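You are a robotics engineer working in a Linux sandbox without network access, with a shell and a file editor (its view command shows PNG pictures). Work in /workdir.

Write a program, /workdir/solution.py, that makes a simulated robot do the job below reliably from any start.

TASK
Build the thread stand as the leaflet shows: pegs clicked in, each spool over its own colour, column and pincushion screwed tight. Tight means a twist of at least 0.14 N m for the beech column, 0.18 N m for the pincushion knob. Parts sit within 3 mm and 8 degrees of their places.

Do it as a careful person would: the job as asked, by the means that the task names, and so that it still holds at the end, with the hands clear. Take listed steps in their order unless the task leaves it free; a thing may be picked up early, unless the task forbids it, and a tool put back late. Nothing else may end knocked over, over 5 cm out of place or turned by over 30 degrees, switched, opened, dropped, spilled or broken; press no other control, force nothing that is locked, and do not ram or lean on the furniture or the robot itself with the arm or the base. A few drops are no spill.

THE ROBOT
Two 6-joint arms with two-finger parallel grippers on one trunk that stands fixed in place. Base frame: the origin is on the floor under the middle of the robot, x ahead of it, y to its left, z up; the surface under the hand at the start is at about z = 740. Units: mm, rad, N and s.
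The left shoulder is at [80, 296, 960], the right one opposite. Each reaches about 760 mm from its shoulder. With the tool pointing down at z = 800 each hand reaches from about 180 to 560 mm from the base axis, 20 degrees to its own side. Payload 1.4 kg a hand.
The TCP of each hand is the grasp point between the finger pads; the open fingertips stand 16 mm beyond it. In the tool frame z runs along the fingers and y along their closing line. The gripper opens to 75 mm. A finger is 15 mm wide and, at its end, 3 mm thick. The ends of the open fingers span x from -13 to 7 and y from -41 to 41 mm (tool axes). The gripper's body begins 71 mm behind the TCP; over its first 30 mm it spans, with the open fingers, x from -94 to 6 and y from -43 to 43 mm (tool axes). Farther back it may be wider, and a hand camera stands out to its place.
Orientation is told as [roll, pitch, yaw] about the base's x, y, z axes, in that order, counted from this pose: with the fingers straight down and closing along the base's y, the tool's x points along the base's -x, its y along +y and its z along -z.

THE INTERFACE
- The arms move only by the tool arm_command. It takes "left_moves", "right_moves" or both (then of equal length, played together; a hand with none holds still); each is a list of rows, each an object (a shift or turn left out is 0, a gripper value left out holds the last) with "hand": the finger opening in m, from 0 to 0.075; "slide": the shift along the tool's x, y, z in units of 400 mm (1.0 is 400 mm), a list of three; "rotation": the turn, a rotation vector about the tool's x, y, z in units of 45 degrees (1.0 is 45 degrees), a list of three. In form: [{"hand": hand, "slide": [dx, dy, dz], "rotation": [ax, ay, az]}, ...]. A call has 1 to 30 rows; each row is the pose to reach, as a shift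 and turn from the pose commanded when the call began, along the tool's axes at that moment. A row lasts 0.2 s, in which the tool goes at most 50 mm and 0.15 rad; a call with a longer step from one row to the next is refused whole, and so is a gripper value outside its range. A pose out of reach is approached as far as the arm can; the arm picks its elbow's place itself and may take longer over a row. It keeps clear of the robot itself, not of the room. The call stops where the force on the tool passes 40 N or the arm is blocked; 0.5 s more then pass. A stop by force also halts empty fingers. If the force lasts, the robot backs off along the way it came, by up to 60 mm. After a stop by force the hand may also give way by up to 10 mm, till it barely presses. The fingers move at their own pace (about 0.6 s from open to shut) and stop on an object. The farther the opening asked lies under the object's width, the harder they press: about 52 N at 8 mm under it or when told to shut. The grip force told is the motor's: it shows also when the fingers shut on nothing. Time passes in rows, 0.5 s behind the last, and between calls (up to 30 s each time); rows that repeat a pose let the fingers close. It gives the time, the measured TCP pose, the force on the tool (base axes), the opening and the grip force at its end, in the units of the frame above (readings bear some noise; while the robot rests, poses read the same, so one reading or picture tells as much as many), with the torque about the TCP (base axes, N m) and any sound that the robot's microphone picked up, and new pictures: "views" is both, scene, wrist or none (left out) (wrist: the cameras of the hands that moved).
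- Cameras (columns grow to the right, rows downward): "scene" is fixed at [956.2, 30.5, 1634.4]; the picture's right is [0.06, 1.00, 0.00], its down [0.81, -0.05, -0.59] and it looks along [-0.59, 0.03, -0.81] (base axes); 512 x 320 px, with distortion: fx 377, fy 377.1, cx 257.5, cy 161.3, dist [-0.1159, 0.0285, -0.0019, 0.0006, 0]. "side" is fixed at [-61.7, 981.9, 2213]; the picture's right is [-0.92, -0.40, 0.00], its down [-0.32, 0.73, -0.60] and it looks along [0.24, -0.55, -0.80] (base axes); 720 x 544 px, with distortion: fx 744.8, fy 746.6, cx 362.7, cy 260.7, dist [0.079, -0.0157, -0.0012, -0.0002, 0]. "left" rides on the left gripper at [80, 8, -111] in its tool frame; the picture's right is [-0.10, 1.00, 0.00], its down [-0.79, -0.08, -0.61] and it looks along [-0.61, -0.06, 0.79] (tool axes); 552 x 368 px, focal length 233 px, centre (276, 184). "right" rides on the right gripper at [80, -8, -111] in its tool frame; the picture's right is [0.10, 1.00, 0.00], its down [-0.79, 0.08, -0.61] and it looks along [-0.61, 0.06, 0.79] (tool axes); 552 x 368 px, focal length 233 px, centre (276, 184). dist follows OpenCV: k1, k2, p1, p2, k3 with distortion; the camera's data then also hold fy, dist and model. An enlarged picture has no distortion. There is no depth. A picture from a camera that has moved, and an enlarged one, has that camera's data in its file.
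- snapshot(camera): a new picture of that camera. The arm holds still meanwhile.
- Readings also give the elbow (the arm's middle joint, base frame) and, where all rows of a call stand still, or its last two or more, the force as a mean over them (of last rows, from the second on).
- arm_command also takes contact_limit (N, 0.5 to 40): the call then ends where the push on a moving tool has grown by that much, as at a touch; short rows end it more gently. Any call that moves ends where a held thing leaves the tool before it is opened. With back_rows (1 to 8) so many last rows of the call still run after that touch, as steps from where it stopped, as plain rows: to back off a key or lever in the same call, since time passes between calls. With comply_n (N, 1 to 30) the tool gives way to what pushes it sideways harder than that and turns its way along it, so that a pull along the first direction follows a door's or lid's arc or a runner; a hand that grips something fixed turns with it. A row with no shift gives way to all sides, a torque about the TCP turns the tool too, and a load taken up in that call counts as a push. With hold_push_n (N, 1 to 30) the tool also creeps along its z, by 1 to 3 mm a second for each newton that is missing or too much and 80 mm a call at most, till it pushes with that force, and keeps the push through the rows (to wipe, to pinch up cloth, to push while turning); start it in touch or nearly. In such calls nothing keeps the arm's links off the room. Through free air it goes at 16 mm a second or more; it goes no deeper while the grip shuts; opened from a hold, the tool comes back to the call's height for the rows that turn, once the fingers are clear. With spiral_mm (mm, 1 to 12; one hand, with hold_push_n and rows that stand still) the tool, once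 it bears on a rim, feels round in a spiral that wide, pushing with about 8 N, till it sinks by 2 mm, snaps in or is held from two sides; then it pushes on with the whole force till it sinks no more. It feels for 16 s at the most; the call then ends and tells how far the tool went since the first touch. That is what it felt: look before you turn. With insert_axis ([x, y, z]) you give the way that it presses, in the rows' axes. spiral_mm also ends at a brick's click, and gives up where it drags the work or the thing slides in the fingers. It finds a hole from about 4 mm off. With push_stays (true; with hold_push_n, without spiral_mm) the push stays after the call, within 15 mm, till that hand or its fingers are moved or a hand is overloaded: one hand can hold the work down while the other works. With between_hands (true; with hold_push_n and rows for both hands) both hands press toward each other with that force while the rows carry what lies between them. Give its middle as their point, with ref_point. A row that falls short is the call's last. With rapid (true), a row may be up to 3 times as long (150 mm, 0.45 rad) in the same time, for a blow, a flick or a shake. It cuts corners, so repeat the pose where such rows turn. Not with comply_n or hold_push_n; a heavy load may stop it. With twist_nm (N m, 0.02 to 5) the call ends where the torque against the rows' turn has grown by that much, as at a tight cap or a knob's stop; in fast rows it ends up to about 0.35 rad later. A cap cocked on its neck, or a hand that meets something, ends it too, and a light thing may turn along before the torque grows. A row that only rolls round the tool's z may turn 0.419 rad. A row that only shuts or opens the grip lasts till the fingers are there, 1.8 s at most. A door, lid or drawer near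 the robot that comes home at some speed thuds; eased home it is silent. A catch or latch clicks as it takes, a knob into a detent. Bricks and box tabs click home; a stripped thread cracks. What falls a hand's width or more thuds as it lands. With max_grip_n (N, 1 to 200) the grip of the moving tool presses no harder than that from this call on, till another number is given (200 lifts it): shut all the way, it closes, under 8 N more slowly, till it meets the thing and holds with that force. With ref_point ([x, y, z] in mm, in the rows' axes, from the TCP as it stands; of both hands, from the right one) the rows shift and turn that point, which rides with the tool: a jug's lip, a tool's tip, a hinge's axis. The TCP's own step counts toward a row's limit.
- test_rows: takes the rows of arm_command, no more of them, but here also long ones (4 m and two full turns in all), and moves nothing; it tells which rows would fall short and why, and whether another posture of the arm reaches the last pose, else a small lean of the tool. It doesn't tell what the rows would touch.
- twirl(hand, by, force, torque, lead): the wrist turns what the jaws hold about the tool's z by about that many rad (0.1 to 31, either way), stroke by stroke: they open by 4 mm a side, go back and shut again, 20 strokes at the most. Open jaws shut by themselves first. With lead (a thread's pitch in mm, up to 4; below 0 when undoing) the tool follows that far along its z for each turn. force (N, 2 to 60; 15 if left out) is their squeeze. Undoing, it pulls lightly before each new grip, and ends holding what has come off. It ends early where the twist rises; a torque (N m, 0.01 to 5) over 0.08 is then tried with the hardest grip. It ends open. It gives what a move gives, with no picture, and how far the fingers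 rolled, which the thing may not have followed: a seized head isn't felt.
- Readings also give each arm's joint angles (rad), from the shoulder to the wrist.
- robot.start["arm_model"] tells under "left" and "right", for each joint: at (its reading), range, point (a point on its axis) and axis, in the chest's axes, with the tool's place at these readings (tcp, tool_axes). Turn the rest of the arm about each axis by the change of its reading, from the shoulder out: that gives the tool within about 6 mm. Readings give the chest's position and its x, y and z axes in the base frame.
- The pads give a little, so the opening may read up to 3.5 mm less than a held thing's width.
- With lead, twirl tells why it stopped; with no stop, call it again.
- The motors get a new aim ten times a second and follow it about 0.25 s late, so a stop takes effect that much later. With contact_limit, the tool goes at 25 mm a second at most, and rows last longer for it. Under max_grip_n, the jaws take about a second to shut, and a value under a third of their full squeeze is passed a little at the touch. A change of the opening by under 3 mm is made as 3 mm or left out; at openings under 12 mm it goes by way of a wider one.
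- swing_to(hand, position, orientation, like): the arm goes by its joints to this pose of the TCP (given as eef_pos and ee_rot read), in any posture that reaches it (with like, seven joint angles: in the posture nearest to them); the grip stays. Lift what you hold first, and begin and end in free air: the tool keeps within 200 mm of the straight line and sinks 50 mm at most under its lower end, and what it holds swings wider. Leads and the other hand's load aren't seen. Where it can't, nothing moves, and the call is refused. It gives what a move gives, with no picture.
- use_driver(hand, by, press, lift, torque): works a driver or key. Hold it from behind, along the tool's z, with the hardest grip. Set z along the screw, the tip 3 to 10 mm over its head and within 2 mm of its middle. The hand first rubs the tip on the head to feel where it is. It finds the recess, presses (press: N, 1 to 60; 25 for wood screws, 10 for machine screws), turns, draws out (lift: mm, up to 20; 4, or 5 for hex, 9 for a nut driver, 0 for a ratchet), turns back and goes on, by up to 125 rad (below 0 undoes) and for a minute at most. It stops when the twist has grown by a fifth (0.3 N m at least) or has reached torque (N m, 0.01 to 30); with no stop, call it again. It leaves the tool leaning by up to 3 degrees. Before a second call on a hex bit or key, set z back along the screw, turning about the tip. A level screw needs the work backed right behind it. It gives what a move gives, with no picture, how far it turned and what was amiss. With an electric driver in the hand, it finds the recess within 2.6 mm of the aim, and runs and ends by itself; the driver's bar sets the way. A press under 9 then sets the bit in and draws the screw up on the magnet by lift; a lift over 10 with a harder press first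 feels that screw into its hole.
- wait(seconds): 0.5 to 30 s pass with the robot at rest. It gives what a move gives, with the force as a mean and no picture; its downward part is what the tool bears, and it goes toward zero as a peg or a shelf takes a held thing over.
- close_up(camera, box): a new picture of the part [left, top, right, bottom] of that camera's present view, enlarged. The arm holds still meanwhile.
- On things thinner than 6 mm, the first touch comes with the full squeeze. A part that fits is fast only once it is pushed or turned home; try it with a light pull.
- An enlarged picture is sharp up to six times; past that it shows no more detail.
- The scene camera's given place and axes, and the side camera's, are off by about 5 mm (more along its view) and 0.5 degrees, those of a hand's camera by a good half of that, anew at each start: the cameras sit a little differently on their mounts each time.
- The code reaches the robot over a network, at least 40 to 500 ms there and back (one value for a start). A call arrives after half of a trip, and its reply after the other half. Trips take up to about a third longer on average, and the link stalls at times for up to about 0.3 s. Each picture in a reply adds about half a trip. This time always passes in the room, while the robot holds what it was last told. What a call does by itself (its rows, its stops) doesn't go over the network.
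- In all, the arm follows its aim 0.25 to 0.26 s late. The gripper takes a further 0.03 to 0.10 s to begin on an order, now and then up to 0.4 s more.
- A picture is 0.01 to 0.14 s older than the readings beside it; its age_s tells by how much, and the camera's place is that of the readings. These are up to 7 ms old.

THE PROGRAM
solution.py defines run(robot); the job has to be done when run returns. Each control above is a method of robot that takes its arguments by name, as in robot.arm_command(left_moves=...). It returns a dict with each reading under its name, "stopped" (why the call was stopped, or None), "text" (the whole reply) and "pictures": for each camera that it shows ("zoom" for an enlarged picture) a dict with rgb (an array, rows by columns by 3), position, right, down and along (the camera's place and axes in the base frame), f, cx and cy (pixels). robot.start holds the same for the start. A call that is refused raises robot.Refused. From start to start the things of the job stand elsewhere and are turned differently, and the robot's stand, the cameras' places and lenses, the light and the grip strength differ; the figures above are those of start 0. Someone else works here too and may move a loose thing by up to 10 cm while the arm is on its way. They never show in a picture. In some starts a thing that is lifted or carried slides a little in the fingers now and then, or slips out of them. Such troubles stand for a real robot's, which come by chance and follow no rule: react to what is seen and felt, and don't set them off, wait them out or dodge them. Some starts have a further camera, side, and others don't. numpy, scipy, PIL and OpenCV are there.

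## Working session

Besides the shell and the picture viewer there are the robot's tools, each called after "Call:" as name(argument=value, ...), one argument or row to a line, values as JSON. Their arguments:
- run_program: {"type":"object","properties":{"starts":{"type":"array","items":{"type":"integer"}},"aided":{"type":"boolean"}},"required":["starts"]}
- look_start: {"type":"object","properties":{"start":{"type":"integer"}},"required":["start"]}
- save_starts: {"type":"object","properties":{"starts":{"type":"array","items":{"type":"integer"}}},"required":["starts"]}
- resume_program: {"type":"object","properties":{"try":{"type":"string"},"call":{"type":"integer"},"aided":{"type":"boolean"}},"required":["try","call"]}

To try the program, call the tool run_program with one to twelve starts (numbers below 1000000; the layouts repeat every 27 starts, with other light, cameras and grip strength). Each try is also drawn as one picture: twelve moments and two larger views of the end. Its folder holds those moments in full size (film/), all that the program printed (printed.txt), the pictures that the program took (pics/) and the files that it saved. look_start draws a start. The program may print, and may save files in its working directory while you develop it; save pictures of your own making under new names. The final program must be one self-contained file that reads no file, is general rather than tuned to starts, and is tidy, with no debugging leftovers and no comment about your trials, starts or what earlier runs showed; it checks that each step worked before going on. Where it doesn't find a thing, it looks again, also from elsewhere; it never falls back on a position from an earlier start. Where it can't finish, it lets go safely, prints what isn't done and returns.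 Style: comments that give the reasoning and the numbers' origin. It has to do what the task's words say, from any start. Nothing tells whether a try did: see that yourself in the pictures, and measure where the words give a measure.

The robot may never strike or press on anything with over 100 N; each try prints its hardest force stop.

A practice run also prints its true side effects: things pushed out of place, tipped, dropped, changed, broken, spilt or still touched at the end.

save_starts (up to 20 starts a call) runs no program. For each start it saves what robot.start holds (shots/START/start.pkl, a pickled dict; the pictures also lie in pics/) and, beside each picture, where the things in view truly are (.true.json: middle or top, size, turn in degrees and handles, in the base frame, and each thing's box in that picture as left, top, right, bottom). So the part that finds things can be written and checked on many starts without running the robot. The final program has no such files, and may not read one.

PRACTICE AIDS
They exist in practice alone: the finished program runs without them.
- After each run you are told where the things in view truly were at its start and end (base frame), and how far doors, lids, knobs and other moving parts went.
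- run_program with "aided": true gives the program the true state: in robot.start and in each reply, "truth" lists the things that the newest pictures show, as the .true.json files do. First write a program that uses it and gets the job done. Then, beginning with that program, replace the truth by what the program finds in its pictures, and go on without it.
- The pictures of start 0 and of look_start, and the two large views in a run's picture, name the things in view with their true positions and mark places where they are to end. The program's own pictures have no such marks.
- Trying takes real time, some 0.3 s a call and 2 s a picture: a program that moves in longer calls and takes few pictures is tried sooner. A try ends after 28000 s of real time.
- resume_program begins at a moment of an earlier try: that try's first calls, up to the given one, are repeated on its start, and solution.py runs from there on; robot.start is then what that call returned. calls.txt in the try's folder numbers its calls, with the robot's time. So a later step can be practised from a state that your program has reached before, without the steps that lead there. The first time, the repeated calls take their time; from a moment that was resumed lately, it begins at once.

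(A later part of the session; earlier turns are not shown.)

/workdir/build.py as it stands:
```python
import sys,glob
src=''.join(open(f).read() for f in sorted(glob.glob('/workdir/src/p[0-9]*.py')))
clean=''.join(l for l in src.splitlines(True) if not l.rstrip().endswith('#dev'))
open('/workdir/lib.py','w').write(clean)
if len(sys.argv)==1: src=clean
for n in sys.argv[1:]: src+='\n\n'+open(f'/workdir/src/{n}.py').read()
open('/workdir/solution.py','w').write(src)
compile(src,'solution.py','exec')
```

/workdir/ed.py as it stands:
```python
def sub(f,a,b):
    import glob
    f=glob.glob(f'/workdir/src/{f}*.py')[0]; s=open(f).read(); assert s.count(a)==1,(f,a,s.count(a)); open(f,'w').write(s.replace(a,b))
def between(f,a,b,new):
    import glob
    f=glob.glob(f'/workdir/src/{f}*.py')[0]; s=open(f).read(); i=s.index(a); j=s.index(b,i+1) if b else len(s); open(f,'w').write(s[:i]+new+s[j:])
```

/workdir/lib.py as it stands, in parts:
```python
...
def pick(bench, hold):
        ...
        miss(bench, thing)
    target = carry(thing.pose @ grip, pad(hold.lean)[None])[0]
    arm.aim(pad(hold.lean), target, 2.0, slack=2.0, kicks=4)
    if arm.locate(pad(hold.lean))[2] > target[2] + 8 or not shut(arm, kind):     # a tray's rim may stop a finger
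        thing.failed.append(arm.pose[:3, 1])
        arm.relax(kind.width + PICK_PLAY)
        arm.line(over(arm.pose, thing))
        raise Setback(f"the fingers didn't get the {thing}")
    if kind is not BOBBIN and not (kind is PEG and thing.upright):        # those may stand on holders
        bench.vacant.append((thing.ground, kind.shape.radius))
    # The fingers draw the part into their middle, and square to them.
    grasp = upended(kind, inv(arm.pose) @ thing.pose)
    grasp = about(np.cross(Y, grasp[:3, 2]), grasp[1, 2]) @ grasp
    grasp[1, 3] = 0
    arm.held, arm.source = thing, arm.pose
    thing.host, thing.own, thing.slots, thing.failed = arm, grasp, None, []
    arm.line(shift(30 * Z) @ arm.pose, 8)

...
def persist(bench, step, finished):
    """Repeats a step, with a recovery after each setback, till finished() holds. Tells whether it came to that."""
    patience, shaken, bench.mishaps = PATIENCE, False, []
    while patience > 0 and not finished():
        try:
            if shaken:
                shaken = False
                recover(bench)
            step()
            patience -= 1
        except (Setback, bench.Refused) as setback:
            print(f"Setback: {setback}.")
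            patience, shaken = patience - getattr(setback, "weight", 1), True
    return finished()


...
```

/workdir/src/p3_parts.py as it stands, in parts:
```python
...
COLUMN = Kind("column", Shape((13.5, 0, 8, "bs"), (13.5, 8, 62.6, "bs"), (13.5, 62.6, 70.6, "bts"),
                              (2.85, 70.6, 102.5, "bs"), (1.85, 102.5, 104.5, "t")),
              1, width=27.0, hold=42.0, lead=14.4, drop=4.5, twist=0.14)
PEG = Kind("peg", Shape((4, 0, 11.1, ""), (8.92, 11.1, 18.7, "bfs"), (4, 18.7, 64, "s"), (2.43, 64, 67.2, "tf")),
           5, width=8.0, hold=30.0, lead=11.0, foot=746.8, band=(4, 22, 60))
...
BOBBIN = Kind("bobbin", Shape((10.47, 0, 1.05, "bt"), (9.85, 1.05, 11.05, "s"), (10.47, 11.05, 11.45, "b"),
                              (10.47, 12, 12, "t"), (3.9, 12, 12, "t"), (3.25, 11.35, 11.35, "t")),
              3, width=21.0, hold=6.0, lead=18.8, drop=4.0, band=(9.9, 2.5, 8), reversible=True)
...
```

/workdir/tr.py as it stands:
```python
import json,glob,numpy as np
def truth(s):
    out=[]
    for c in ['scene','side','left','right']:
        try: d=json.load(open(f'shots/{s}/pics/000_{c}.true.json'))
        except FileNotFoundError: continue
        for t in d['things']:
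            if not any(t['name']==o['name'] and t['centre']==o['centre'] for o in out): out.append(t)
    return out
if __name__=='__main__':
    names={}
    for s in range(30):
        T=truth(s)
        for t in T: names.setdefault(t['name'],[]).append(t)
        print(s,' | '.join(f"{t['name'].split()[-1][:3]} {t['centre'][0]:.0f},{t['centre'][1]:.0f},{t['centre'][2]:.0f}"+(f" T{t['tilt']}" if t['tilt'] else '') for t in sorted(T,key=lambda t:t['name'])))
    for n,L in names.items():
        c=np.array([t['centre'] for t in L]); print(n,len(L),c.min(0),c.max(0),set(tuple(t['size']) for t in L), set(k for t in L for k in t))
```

```bash
cd /workdir && cat src/p2_arm.py
```

```text
# ---------------------------------------------------------------------------------------- calibration

class Calibration:
    """A Kalman filter over the errors of both arms and the places of the things that stand upright.

    A thing stays put and level while a camera moves round it; that is all the filter goes by.
    """

    OFFSET, SAG = slice(0, 6), slice(6, 9)
    MOUNT, CAMERA, STRETCH = (slice(first, first + 6) for first in (9, 15, 21))      # a shift and a turn each
    # The spreads cover the errors that the robot's description owns up to: 2 to 6 degrees at the
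    # hand, and about 3 mm and 0.3 degrees at its camera's mount.
    SPREAD = np.r_[np.repeat([0.05, 0.015, 10.0, 0.025, 3.0, 0.005], [6, 3, 3, 3, 3, 3]), 12, 2, 2, 0.003, 0.016, 0.012]
    # What the model leaves unexplained in one sighting (mm and rad).
    UNEXPLAINED = np.diag(np.repeat([1.0, 0.003], 3) ** 2)
    # Nothing shows where the whole scene stands, or how it is turned. So the left arm's mount sets that.
    DATUM = [HEADING, 9, 10, 14]

    def __init__(self):
        self.state = np.zeros(0)
        self.covariance = np.zeros((0, 0))

    def enrol(self, values, spreads):
        """Adds unknowns and returns their indices."""
        slots = len(self.state) + np.arange(len(values))
        self.state = np.r_[self.state, values]
        self.covariance = np.pad(self.covariance, (0, len(values)))
        self.loosen(slots, spreads)
        return slots

    def loosen(self, slots, spreads):
        self.covariance[slots, slots] += np.square(spreads)

    def update(self, slots, misfit, noise, gate=30.0):
        """Makes misfit(state[slots]) small. Returns False, and changes nothing, if it is past belief."""
        state = self.state
        for _ in range(3):
            values = misfit(state[slots] + np.vstack([0 * slots, 1e-5 * np.eye(len(slots))]))
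            slope = (values[1:] - values[0]).T / 1e-5
            surprise = slope @ (state - self.state)[slots] - values[0]
            cross = self.covariance[:, slots] @ slope.T
            weight = inv(slope @ cross[slots] + noise)
            state = self.state + cross @ weight @ surprise
        if surprise @ weight @ surprise > gate:
            return False
        self.state = state
        self.covariance -= cross @ weight @ cross.T
        self.covariance = (self.covariance + self.covariance.T) / 2
        return True


# ---------------------------------------------------------------------------------------- the arms

class Arm:
    """One arm, steered joint by joint.

    Friction makes each joint trail its command by a nearly constant angle, a centimetre or more at the
    hand. So a command leads the wanted angle by that lag, which is learnt from move to move.
    """

    LAG = np.array([0.013, 0.033, 0.027, 0.026, 0.022, 0.020])   # read off free moves
    STIFFNESS = np.array([70.0, 76.0, 76.0, 9.0, 9.0, 4.8])      # N m / rad, from pressing on the table
    # The readings are the motors'. Against the hand camera's picture, a motor runs ahead of its link by
    # a share of its own lag, and by its gear's play.
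    WIND_UP = np.array([0.13, 0.055, 0.055, 0.10, 0.11, 0.11])
    PLAY = np.array([0.0022, 0.0, 0.0, 0.0007, 0.0013, 0.0013])
    KICK_YIELD = 0.45                                            # a joint moves by this share of a kick's excess
    HAND = 260.0                                                 # from the wrist to the fingertips
    WIDEST = 75.0

    def __init__(self, robot, side, calibration):
        self.robot, self.side, self.calibration = robot, side, calibration
        self.sign, self.partner = 1.0 if side == "left" else -1.0, None
        self.mount = shift(np.round(robot.start["chest position"]) + MOUNT * [1, self.sign, 1])
        spreads = Calibration.SPREAD.copy()
        spreads[Calibration.DATUM] *= 0.0 if side == "left" else 1.4
        self.slots = calibration.enrol(0 * spreads, spreads)
        self.lags = np.array([self.LAG, self.LAG])               # going up and going down
        self.kicks = 0.006 + self.lags                           # the least kicks that move the joints
        self.command, self.adrift = None, True                   # in joint angles; adrift while it is only a guess
        self.read(robot.start)
        self.held, self.source = None, None                      # what it carries, and its pose when it took that
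        self.gripping = False                                    # whether the fingers are told to shut
        self.cast = np.zeros(2)                                  # the camera's colour cast
        self.heard = ""
        picture = robot.start["pictures"][side]
        camera = shift(picture["position"])
        axes = np.transpose([picture[name] for name in ("right", "down", "along")])
        camera[:3, :3] = Rotation.from_matrix(axes).as_matrix()
        self.lens = inv(self.mount @ chain(self.reading)) @ camera
        self.focal, self.centre = picture["f"], np.array([picture["cx"], picture["cy"]])
        self.size = np.array(np.shape(picture["rgb"])[1::-1])

    def read(self, reply):
        """Takes the joint angles from a reply. They come in steps of 0.1 degree; the position refines them."""
        raw = reply[self.side + "_joint angles"]
        q = np.array([-self.sign * raw[0], raw[1], raw[3], raw[4],
                      self.sign * (raw[5] - np.pi / 2), self.sign * raw[6]])
        told = shift(reply[self.side + "_eef_pos"])
        told[:3, :3] = Rotation.from_euler("xyz", reply[self.side + "_ee_rot"]).as_matrix()
        weights = 1 / np.repeat([0.1, 0.0006], 3)
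        slope = jacobian(q) * weights[:, None]
        error = difference(told @ DOWN, self.mount @ chain(q)) * weights
        self.reading = q + np.linalg.solve(slope.T @ slope + np.eye(6) / 0.0006 ** 2, slope.T @ error)
        self.command = self.reading if self.command is None else self.command
        load = self.command - self.reading
        self.q = self.reading - self.WIND_UP * load - self.PLAY * np.tanh(load / 0.003)
        self.opening = reply[self.side + "_width"]
        self.force = np.array(reply[self.side + "_force"])
        self.moment = np.array(reply[self.side + "_moment"])

    # ---- where the hand truly is

    @staticmethod
    def true_angles(errors, q):
        """The links' angles with the motors' offsets and the sag under the arm's weight."""
        unfolded = unfold(q)
        hand = -130 * np.sin(unfolded[..., 3])          # the hand's weight acts about 130 mm below the wrist
        whole = unfolded[..., 1] + hand
        levers = np.stack([whole, whole - UPPER_ARM * np.sin(q[..., SHOULDER]), hand], -1) / 400
        angles = q + errors[..., Calibration.OFFSET]
        angles[..., SHOULDER:YAW] += errors[..., Calibration.SAG] * levers
        return angles

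    def true_mount(self, errors, q):
        """The mount's pose. Over the elbow's last 0.65 rad to stretched, it seems to move by up to 15 mm and a degree."""
        stretch = np.maximum(1 - (q[..., ELBOW, None] - STRAIGHT) / 0.65, 0)
        error = errors[..., Calibration.MOUNT] + stretch * errors[..., Calibration.STRETCH]
        return self.mount @ shift(error[..., :3]) @ turn(error[..., 3:])

    def true_lens(self, errors):
        error = errors[..., Calibration.CAMERA]
        return shift(error[..., :3]) @ self.lens @ turn(error[..., 3:])

    def true_tool(self, errors, q):
        return self.true_mount(errors, q) @ chain(self.true_angles(errors, q))

    @property
    def errors(self):
        return self.calibration.state[self.slots]

    def tool(self, q=None):
        return self.true_tool(self.errors, self.q if q is None else q)

    pose = property(tool)

    def locate(self, point, q=None):
        """Where a point of the tool is in the room."""
        return carry(self.tool(q), point[None])[..., 0, :]

    def joints(self, pose):
        """The angles at which the tool truly has this pose."""
        q = unchain(inv(self.mount) @ pose)
        for share in (1, 0.7, 0.7, 0.7, 0.7):
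            q = q + share * (unchain(inv(self.true_mount(self.errors, q)) @ pose) - self.true_angles(self.errors, q))
        return q

    def margin(self, pose):
        """The leeway at this pose, less 0.1 for each millimetre past the first three that the arm falls short of it."""
        q = self.joints(pose)
        return leeway(q) - 0.1 * np.maximum(norm((self.tool(q) - pose)[..., :3, 3], axis=-1) - 3, 0)

    # ---- commands

    def resume(self):
        """Makes the command known again, at the start or after a stop, without moving the hand."""
        pose = self.mount @ chain(self.reading)
        angles = Rotation.from_matrix((pose @ DOWN)[:3, :3]).as_euler("xyz")
        try:
            reply = self.robot.swing_to(hand=self.side, position=pose[:3, 3].tolist(), orientation=angles.tolist())
        except self.robot.Refused:                # too near the robot's body; the guess will do to get away
            note("      resume refused")  #dev
            return
        self.command, self.adrift = self.reading, False
        self.read(reply)

    def play(self, commands, opening=None):
        """Sends joint commands, a row each, split where a row would pass 50 mm or 0.15 rad."""
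        if self.adrift:
            self.resume()
        before = self.q  #dev
        rows = [self.command]
        for command in np.clip(commands, LOWEST, HIGHEST):
            step = difference(chain(command), chain(rows[-1]))
            count = int(max(norm(step[:3]) / 47, norm(step[3:]) / 0.142)) + 1
            rows.extend(np.linspace(rows[-1], command, count + 1)[1:])
        for first in range(1, len(rows), 30):
            batch = np.array(rows[first:first + 30])
            steps = difference(inv(chain(self.command)) @ chain(batch), np.eye(4))
            moves = [{"slide": (step[:3] / 400).tolist(), "rotation": (step[3:] / (np.pi / 4)).tolist()}
                     for step in steps]
            if opening is not None:
                moves[0]["hand"], self.gripping = min(opening, self.WIDEST) / 1000, opening == 0
            reply = self.robot.arm_command(**{self.side + "_moves": moves})
            trouble = reply["stopped"] or ("out of reach" in reply["text"] and "out of reach")
            self.command = batch[-1]
            if trouble:                           # a stop sets the commands of both arms back to where they are
                for arm in self, self.partner:
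                    arm.command, arm.adrift = None, True
                self.partner.read(reply)
            self.read(reply)
            played(self, before, batch)  #dev
            self.heard += reply["text"]
            if trouble:
                raise Setback(f"the {self.side} arm was stopped: {trouble}")

    def lead(self, path):
        """The commands that make the joints follow a path, and the way each joint's last run went."""
        steps = np.diff(np.vstack([self.q, path]), axis=0)
        sense = np.sign(steps) * (abs(steps).sum(0) > 0.004)      # smaller steps can't be made this way
        for row in range(1, len(sense)):
            sense[row] = np.where(abs(steps[row]) > 1e-5, sense[row], sense[row - 1])
        lags = np.where(sense > 0, self.lags[0], self.lags[1]) * sense
        last_run = (np.cumprod(sense[::-1] == sense[-1], axis=0) * steps[::-1]).sum(0)
        return np.vstack([self.q + 0.7 * lags[0], path + lags]), last_run

    def glide(self, path, opening=None, free=True):
        """Follows joint angles, a row each, and ends without load. A move through free air tells the lags."""
        commands, last_run = self.lead(path)
        self.play([*commands, commands[-1], commands[-1], path[-1]], opening)
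        if free:
            short = np.clip((path[-1] - self.q) * np.sign(last_run), -0.01, 0.01)
            self.lags += 0.5 * short * np.array([last_run > 0.015, last_run < -0.015])
            self.lags = np.clip(self.lags, 0.3 * self.LAG, 2 * self.LAG)

    def bear_along(self, path, force, point):
        """Follows joint angles while a point of the tool presses down, and stays under that load."""
        commands, _ = self.lead(path)
        commands += [self.bearing(force, point, q) for q in (self.q, *path)]
        self.play([*commands, commands[-1]])

    def relax(self, opening=None):
        """Takes all load off the joints; then, if an opening is given, moves the fingers."""
        if self.adrift or (abs(self.command - self.q) > 0.5 * self.LAG).any():
            self.play([self.q] * 2)
        if opening is not None:
            self.play([self.q] * 4, opening)

    def line(self, pose, speed=12.0, **options):
        """Takes the tool straight to a pose, by speed mm a row at most."""
        start = self.tool()
        step = difference(pose, start)
        count = int(1.5 * max(norm(step[:3]), 320 * norm(step[3:])) / speed) + 2
        poses = displaced(start, np.outer(ease(count), step))
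        self.glide(fold(unfold(self.joints(poses)), least_bend=0.18), **options)

    # The last millimetres. A joint that is led slowly sticks and then jumps by 2 to 6 mm at the hand, but a
    # short kick moves it by less. Heading and elbow rest meanwhile: the wrist does the aiming, which tilts
    # the hand by a degree at most, and the shoulder alone swings the hand down on a known arc.

    def poised(self, pose, height):
        """The tool's pose from which the shoulder alone lowers it by height to this pose."""
        q = self.joints(pose)
        q[SHOULDER] += height / jacobian(q)[2, SHOULDER]
        return self.tool(q)

    def solve(self, point, target):
        """The angles that take a point of the tool to a target by shoulder and wrist alone."""
        q, free = self.q.copy(), [SHOULDER, PITCH, YAW]
        for _ in range(4):
            slope = (self.locate(point, q + 1e-5 * np.eye(6)[free]) - self.locate(point, q)).T / 1e-5
            q[free] += np.linalg.solve(slope, target - self.locate(point, q))
        return q

    def aside(self, point, target):
        """By how much the shoulder's arc takes a point of the tool past a target."""
        return self.HAND * norm((self.solve(point, target) - self.q)[[PITCH, YAW]])

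    def kick(self, step):
        """Moves joints by a few milliradians, with a command that lasts for one row only."""
        start, sense = self.q, np.sign(step)
        ways = np.array([sense > 0, sense < 0])
        kick = (self.kicks * ways).sum(0) + np.minimum(abs(step), 0.02) / self.KICK_YIELD
        self.play([start + sense * kick, start + step, start + step])
        short = np.clip(abs(step) - sense * (self.q - start), -0.004, 0.004)
        self.kicks = np.clip(self.kicks + ways * 0.4 * short / self.KICK_YIELD, 0.5 * self.LAG, 2.2 * self.LAG)

    def aim(self, point, target, within, height=0.0, slack=1.0, kicks=8):
        """Brings a point of the tool onto the shoulder's arc through a target, height (give or take slack) above it."""
        for _ in range(kicks):
            step = self.solve(point, target) - self.q
            rise = -jacobian(self.q)[2, SHOULDER]
            step[SHOULDER] -= height / rise
            step *= abs(step) * (0, rise / slack, 0, self.HAND / within, self.HAND / within, 0) > 1
            if not step.any():
                break
            self.kick(step)

    def bearing(self, force, point, q):
        """The commands' share that makes a point of the tool press down with a force."""
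        slope = (self.locate(point, q + 1e-5 * np.eye(6)) - self.locate(point, q))[:, 2] / 1e-5
        return -force * slope / 1000 / self.STIFFNESS

    def lower(self, height):
        """Swings the hand down by the shoulder alone. What stops it short bears 0.4 N for each millimetre."""
        step = -height / jacobian(self.q)[2, SHOULDER]
        self.play(self.q + np.outer(self.lags[0, SHOULDER] + step * np.minimum(np.arange(7) / 4, 1), np.eye(6)[SHOULDER]))

    def press(self, force, point, wiggle=0.0):
        """Presses a point of the tool down on what it touches, while the wrist urges it round with wiggle N."""
        command = self.q + self.bearing(force, point, self.q) + self.lags[0] * np.eye(6)[SHOULDER]
        rows = list(np.linspace(self.command, command, 4)[1:])
        if wiggle:
            # Once round, once back, and then fading, so that a wrist that is free ends where it began.
            ring = (circle(1.0, 6) @ np.eye(6)[[PITCH, YAW]])[[*range(6), *range(5, -1, -1), 4, 2, 0, 4, 2, 0]]
            sizes = np.outer(np.r_[np.ones(12), np.linspace(0.95, 0.55, 6)], self.LAG + wiggle * self.HAND / 1000 / self.STIFFNESS)
            rows.extend(command + sizes * ring)
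        self.play([*rows, command, command])


def ease(count):
    """Shares of a way for count rows, with a gentle start and end."""
    return (1 - np.cos(np.linspace(0, np.pi, count + 1)[1:])) / 2
```

```bash
cd /workdir && cat src/p1_geometry.py
```

```text
"""Builds the thread stand in the leaflet's order: column, pegs, spools, shelf, bobbins, pincushion.

The arms are soft and their readings lie centimetres off, so everything rests on the hand cameras.
Models of the parts are fitted to the edges in the pictures. Each such sighting both places the part
and corrects a model of the arm's errors. A part is always measured in the fingers and its seat in
the same view before it goes on, and is looked at again afterwards.

Units are mm, rad, N and N m. A pose is a 4 x 4 matrix; most functions also take stacks of them.
"""
from copy import copy
from functools import lru_cache

import cv2
import numpy as np
from scipy.optimize import linear_sum_assignment
from scipy.spatial import ConvexHull
from scipy.spatial.transform import Rotation

X, Y, Z = np.eye(3)
inv = np.linalg.inv
norm = np.linalg.norm


class Setback(Exception):
    """A step did not work out; the caller may look again and try anew."""
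    weight = 1


class Missing(Setback):
    """A search has found nothing. Searching again is less likely to help than repeating another step."""
    weight = 5


# ---------------------------------------------------------------------------------------- poses

def shift(vector):
    vector = np.asarray(vector, float)
    pose = np.tile(np.eye(4), vector.shape[:-1] + (1, 1))
    pose[..., :3, 3] = vector
    return pose


def turn(vector):
    """The pose that turns by a rotation vector."""
    vector = np.asarray(vector, float)
    pose = shift(0 * vector)
    matrices = Rotation.from_rotvec(vector.reshape(-1, 3)).as_matrix()
    pose[..., :3, :3] = matrices.reshape(vector.shape + (3,))
    return pose


def about(axis, angle):
    return turn(np.multiply.outer(angle, axis))


def carry(pose, points):
    return points @ np.swapaxes(pose[..., :3, :3], -1, -2) + pose[..., None, :3, 3]


def difference(pose, origin):
    """The shift and the rotation vector, in the outer axes, that lead from origin to pose."""
    matrices = pose[..., :3, :3] @ np.swapaxes(origin[..., :3, :3], -1, -2)
    vectors = Rotation.from_matrix(matrices.reshape(-1, 3, 3)).as_rotvec()
    return np.concatenate([(pose - origin)[..., :3, 3], vectors.reshape(matrices.shape[:-1])], -1)


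def displaced(pose, step):
    """The inverse of difference."""
    moved = turn(step[..., 3:]) @ pose
    moved[..., :3, 3] = pose[..., :3, 3] + step[..., :3]
    return moved


def tilt_of(pose):
    return np.arccos(np.clip(pose[..., 2, 2], -1, 1))


def yaw_of(pose):
    return np.arctan2(pose[..., 1, 0] - pose[..., 0, 1], pose[..., 0, 0] + pose[..., 1, 1])


def unspun(pose):
    """The pose with the same axis whose y is level, as for a round thing that has toppled along its x."""
    return shift(pose[:3, 3]) @ about(Z, np.arctan2(pose[1, 2], pose[0, 2])) @ about(Y, tilt_of(pose))


def grid(*axes):
    """All combinations of the values on the axes, one to a row."""
    return np.stack(np.meshgrid(*axes, indexing="ij"), -1).reshape(-1, len(axes)).astype(float)


def span(half, step):
    return step * np.arange(-round(half / step), round(half / step) + 1)


def circle(radius, count):
    angles = np.arange(count) * 2 * np.pi / count
    return radius * np.c_[np.cos(angles), np.sin(angles)]


# ---------------------------------------------------------------------------------------- the arm's chain
# The lengths and limits are those of robot.start["arm_model"], put in closed form so that thousands
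# of hand poses can be weighed at once. The joints are heading, shoulder, elbow, wrist pitch, wrist
# yaw and roll; the first four move the wrist in one upright plane.

HEADING, SHOULDER, ELBOW, PITCH, YAW, ROLL = range(6)
MOUNT = np.array([60.0, 300.0, 0.0])             # the left heading axis, from the chest
SHOULDER_OUT, UPPER_ARM, FOREARM, WRIST = 20.0, 264.0, 252.24, 74.0
STRAIGHT = 0.2403                                # the elbow's reading when it is stretched
FLANGE_TO_TCP = shift([44.0, 0.0, 166.33])
DOWN = np.diag([-1.0, 1.0, -1.0, 1.0])           # the tool at roll, pitch and yaw 0
# The joints' ranges. The heading is kept to the front and the elbow to its bent side.
LOWEST = np.array([-1.8, -1.52, STRAIGHT + 0.05, -1.52, -1.52, -2.04])
HIGHEST = np.array([1.8, 2.04, 3.03, 1.52, 1.52, 2.04])
# A pose keeps this far inside them, as the commands have to lead the joints. The elbow keeps further
# from stretched, where it could no longer move the hand outward.
RESERVE = np.array([0.08, 0.08, 0.2, 0.08, 0.08, 0.08])


def unfold(q):
    """Joint angles -> heading, the wrist's reach and height, the hand's pitch, wrist yaw, roll."""
    heading, shoulder, elbow, pitch, yaw, roll = np.moveaxis(q, -1, 0)
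    forearm = shoulder + elbow - STRAIGHT
    reach = UPPER_ARM * np.sin(shoulder) + FOREARM * np.sin(forearm)
    height = UPPER_ARM * np.cos(shoulder) + FOREARM * np.cos(forearm)
    return np.stack([heading, reach, height, shoulder + elbow + pitch - np.pi, yaw, roll], -1)


def fold(unfolded, least_bend=0.0):
    """The inverse of unfold. A wrist that is too far out keeps its height and is drawn in."""
    heading, reach, height, hand, yaw, roll = np.moveaxis(unfolded, -1, 0)
    squares, product = UPPER_ARM ** 2 + FOREARM ** 2, 2 * UPPER_ARM * FOREARM
    reach = np.minimum(reach, np.sqrt(np.maximum(squares + product * np.cos(least_bend) - height ** 2, 0)))
    bend = np.arccos(np.clip((reach ** 2 + height ** 2 - squares) / product, -1, 1))
    shoulder = np.arctan2(reach, height) - np.arctan2(FOREARM * np.sin(bend), UPPER_ARM + FOREARM * np.cos(bend))
    elbow = bend + STRAIGHT
    return np.stack([heading, shoulder, elbow, hand + np.pi - shoulder - elbow, yaw, roll], -1)


def chain(q):
    """The tool's pose, from the arm's mount, if the arm were as its drawing says."""
    heading, reach, height, hand, yaw, roll = np.moveaxis(unfold(q), -1, 0)
    wrist = shift(np.stack([SHOULDER_OUT + reach, 0 * reach, height], -1))
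    return (about(Z, heading) @ wrist @ about(Y, hand) @ shift(-WRIST * Z)
            @ about(X, yaw) @ about(Z, roll) @ DOWN @ FLANGE_TO_TCP)


def unchain(pose):
    """The inverse of chain. A pose out of reach gives a stretched elbow."""
    flange = pose @ inv(FLANGE_TO_TCP) @ DOWN
    heading = np.arctan2(flange[..., 1, 3], flange[..., 0, 3])
    flange = about(Z, -heading) @ flange
    hand = np.arctan2(flange[..., 0, 2], flange[..., 2, 2])
    return fold(np.stack([heading,
                          flange[..., 0, 3] - SHOULDER_OUT + WRIST * np.sin(hand),
                          flange[..., 2, 3] + WRIST * np.cos(hand),
                          hand,
                          np.arcsin(np.clip(-flange[..., 1, 2], -1, 1)),
                          np.arctan2(flange[..., 1, 0], flange[..., 1, 1])], -1))


def jacobian(q):
    return difference(chain(q + 1e-5 * np.eye(6)), chain(q)).T / 1e-5


def leeway(q):
    """How far the joint nearest to a limit is from it; below 0 the pose can't be held."""
    return (np.minimum(q - LOWEST, HIGHEST - q) - RESERVE).min(-1)


def hand_turn(yaw, lean):
    """The hand pointing down, its fingers leaning away from its camera, turned by yaw."""
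    return about(Z, yaw) @ about(Y, -np.asarray(lean)) @ DOWN
```

```bash
cd /workdir && cat > e.py <<'EOF'
from ed import *
sub('p8', '''    if kind is not BOBBIN and not (kind is PEG and thing.upright):        # those may stand on holders
''', '''    if kind is not BOBBIN and not (kind in (PEG, COLUMN) and thing.upright):        # those may stand on holders
''')
sub('p9', '''        except (Setback, bench.Refused) as setback:
''', '''        except (Setback, bench.Refused, ValueError) as setback:      # the last comes of a fit that degenerates
''')
EOF
python3 e.py && python3 build.py dev && (python3 mock.py 0 3 5 2>&1 | tail -12 & python3 mock.py 8 12 17 2>&1 | tail -12; wait)
```

```text
0 t=1125 calls 364 cpu 19 n17 coL20 (0.2) [L0:171] peL0 (0.1) peL10 (0.1) peL10 (0.1) peL0 (0.0) peL0 (0.0) spR30 (2.5) spL30 (0.6) spR20 (0.3) spR20 (0.3) spR10 (0.1) shL10 (0.2) boL20 (1.9) boR20 (2.3) boR20 (1.9) piR30 (0.6) [L10:171] <The thread stand is built.>
3 t=1048 calls 341 cpu 20 n17 coL30 (0.5) [L30:130] peR40 (1.0) peL30 (0.6) peL20 (0.3) peL0 (0.2) peL10 (0.1) spR30 (2.3) spR30 (0.6) spR30 (0.6) spR10 (0.4) spR10 (0.1) shL30 (0.6) boR30 (2.2) boR20 (2.1) boR20 (1.9) piR30 (0.6) [R30:110] <The thread stand is built.>
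5 t=1148 calls 381 cpu 18 n17 coL30 (0.5) [L10:171] peL20 (0.3) peL0 (0.1) peL10 (0.1) peL0 (0.1) peL0 (0.0) spR20 (0.3) spR20 (0.2) spR20 (0.2) spR10 (0.1) spR10 (0.1) shL20 (0.3) boR20 (1.9) boR10 (2.1) boR40 (2.6) piR20 (0.3) [L10:171] <The thread stand is built.>
8 t=1050 calls 341 cpu 18 n17 coL30 (0.6) [R20:130] peL40 (1.0) peR30 (0.6) peR40 (1.0) peL20 (0.4) peL20 (0.3) spR30 (0.6) spR20 (0.5) spR20 (0.3) spR10 (0.1) spR10 (0.1) shL40 (1.0) boR20 (2.3) boR20 (1.9) boR20 (1.9) piR20 (0.2) [R20:110] <The thread stand is built.>
12 t=1147 calls 378 cpu 21 n17 coL10 (0.1) [L0:171] peL0 (0.1) peL0 (0.1) peL0 (0.0) peL0 (0.0) peL0 (0.0) spR10 (0.1) spR10 (0.1) spR0 (0.0) spR0 (0.0) spR0 (0.0) shL10 (0.1) boR10 (1.7) boR0 (1.5) boR-20 (2.1) piR10 (0.1) [R0:171] <The thread stand is built.>
17 t=1146 calls 379 cpu 26 n17 coL20 (0.2) [L10:171] peL20 (0.3) peL20 (0.3) peL0 (0.1) peL10 (0.1) peL0 (0.1) spR0 (0.0) spR0 (0.1) spR0 (0.0) spR0 (0.0) spR0 (0.0) shL20 (0.3) boR0 (1.5) boR0 (1.5) boR80 REST boR0 (1.5) piR0 (0.0) [R0:171] <The thread stand is built.>
```

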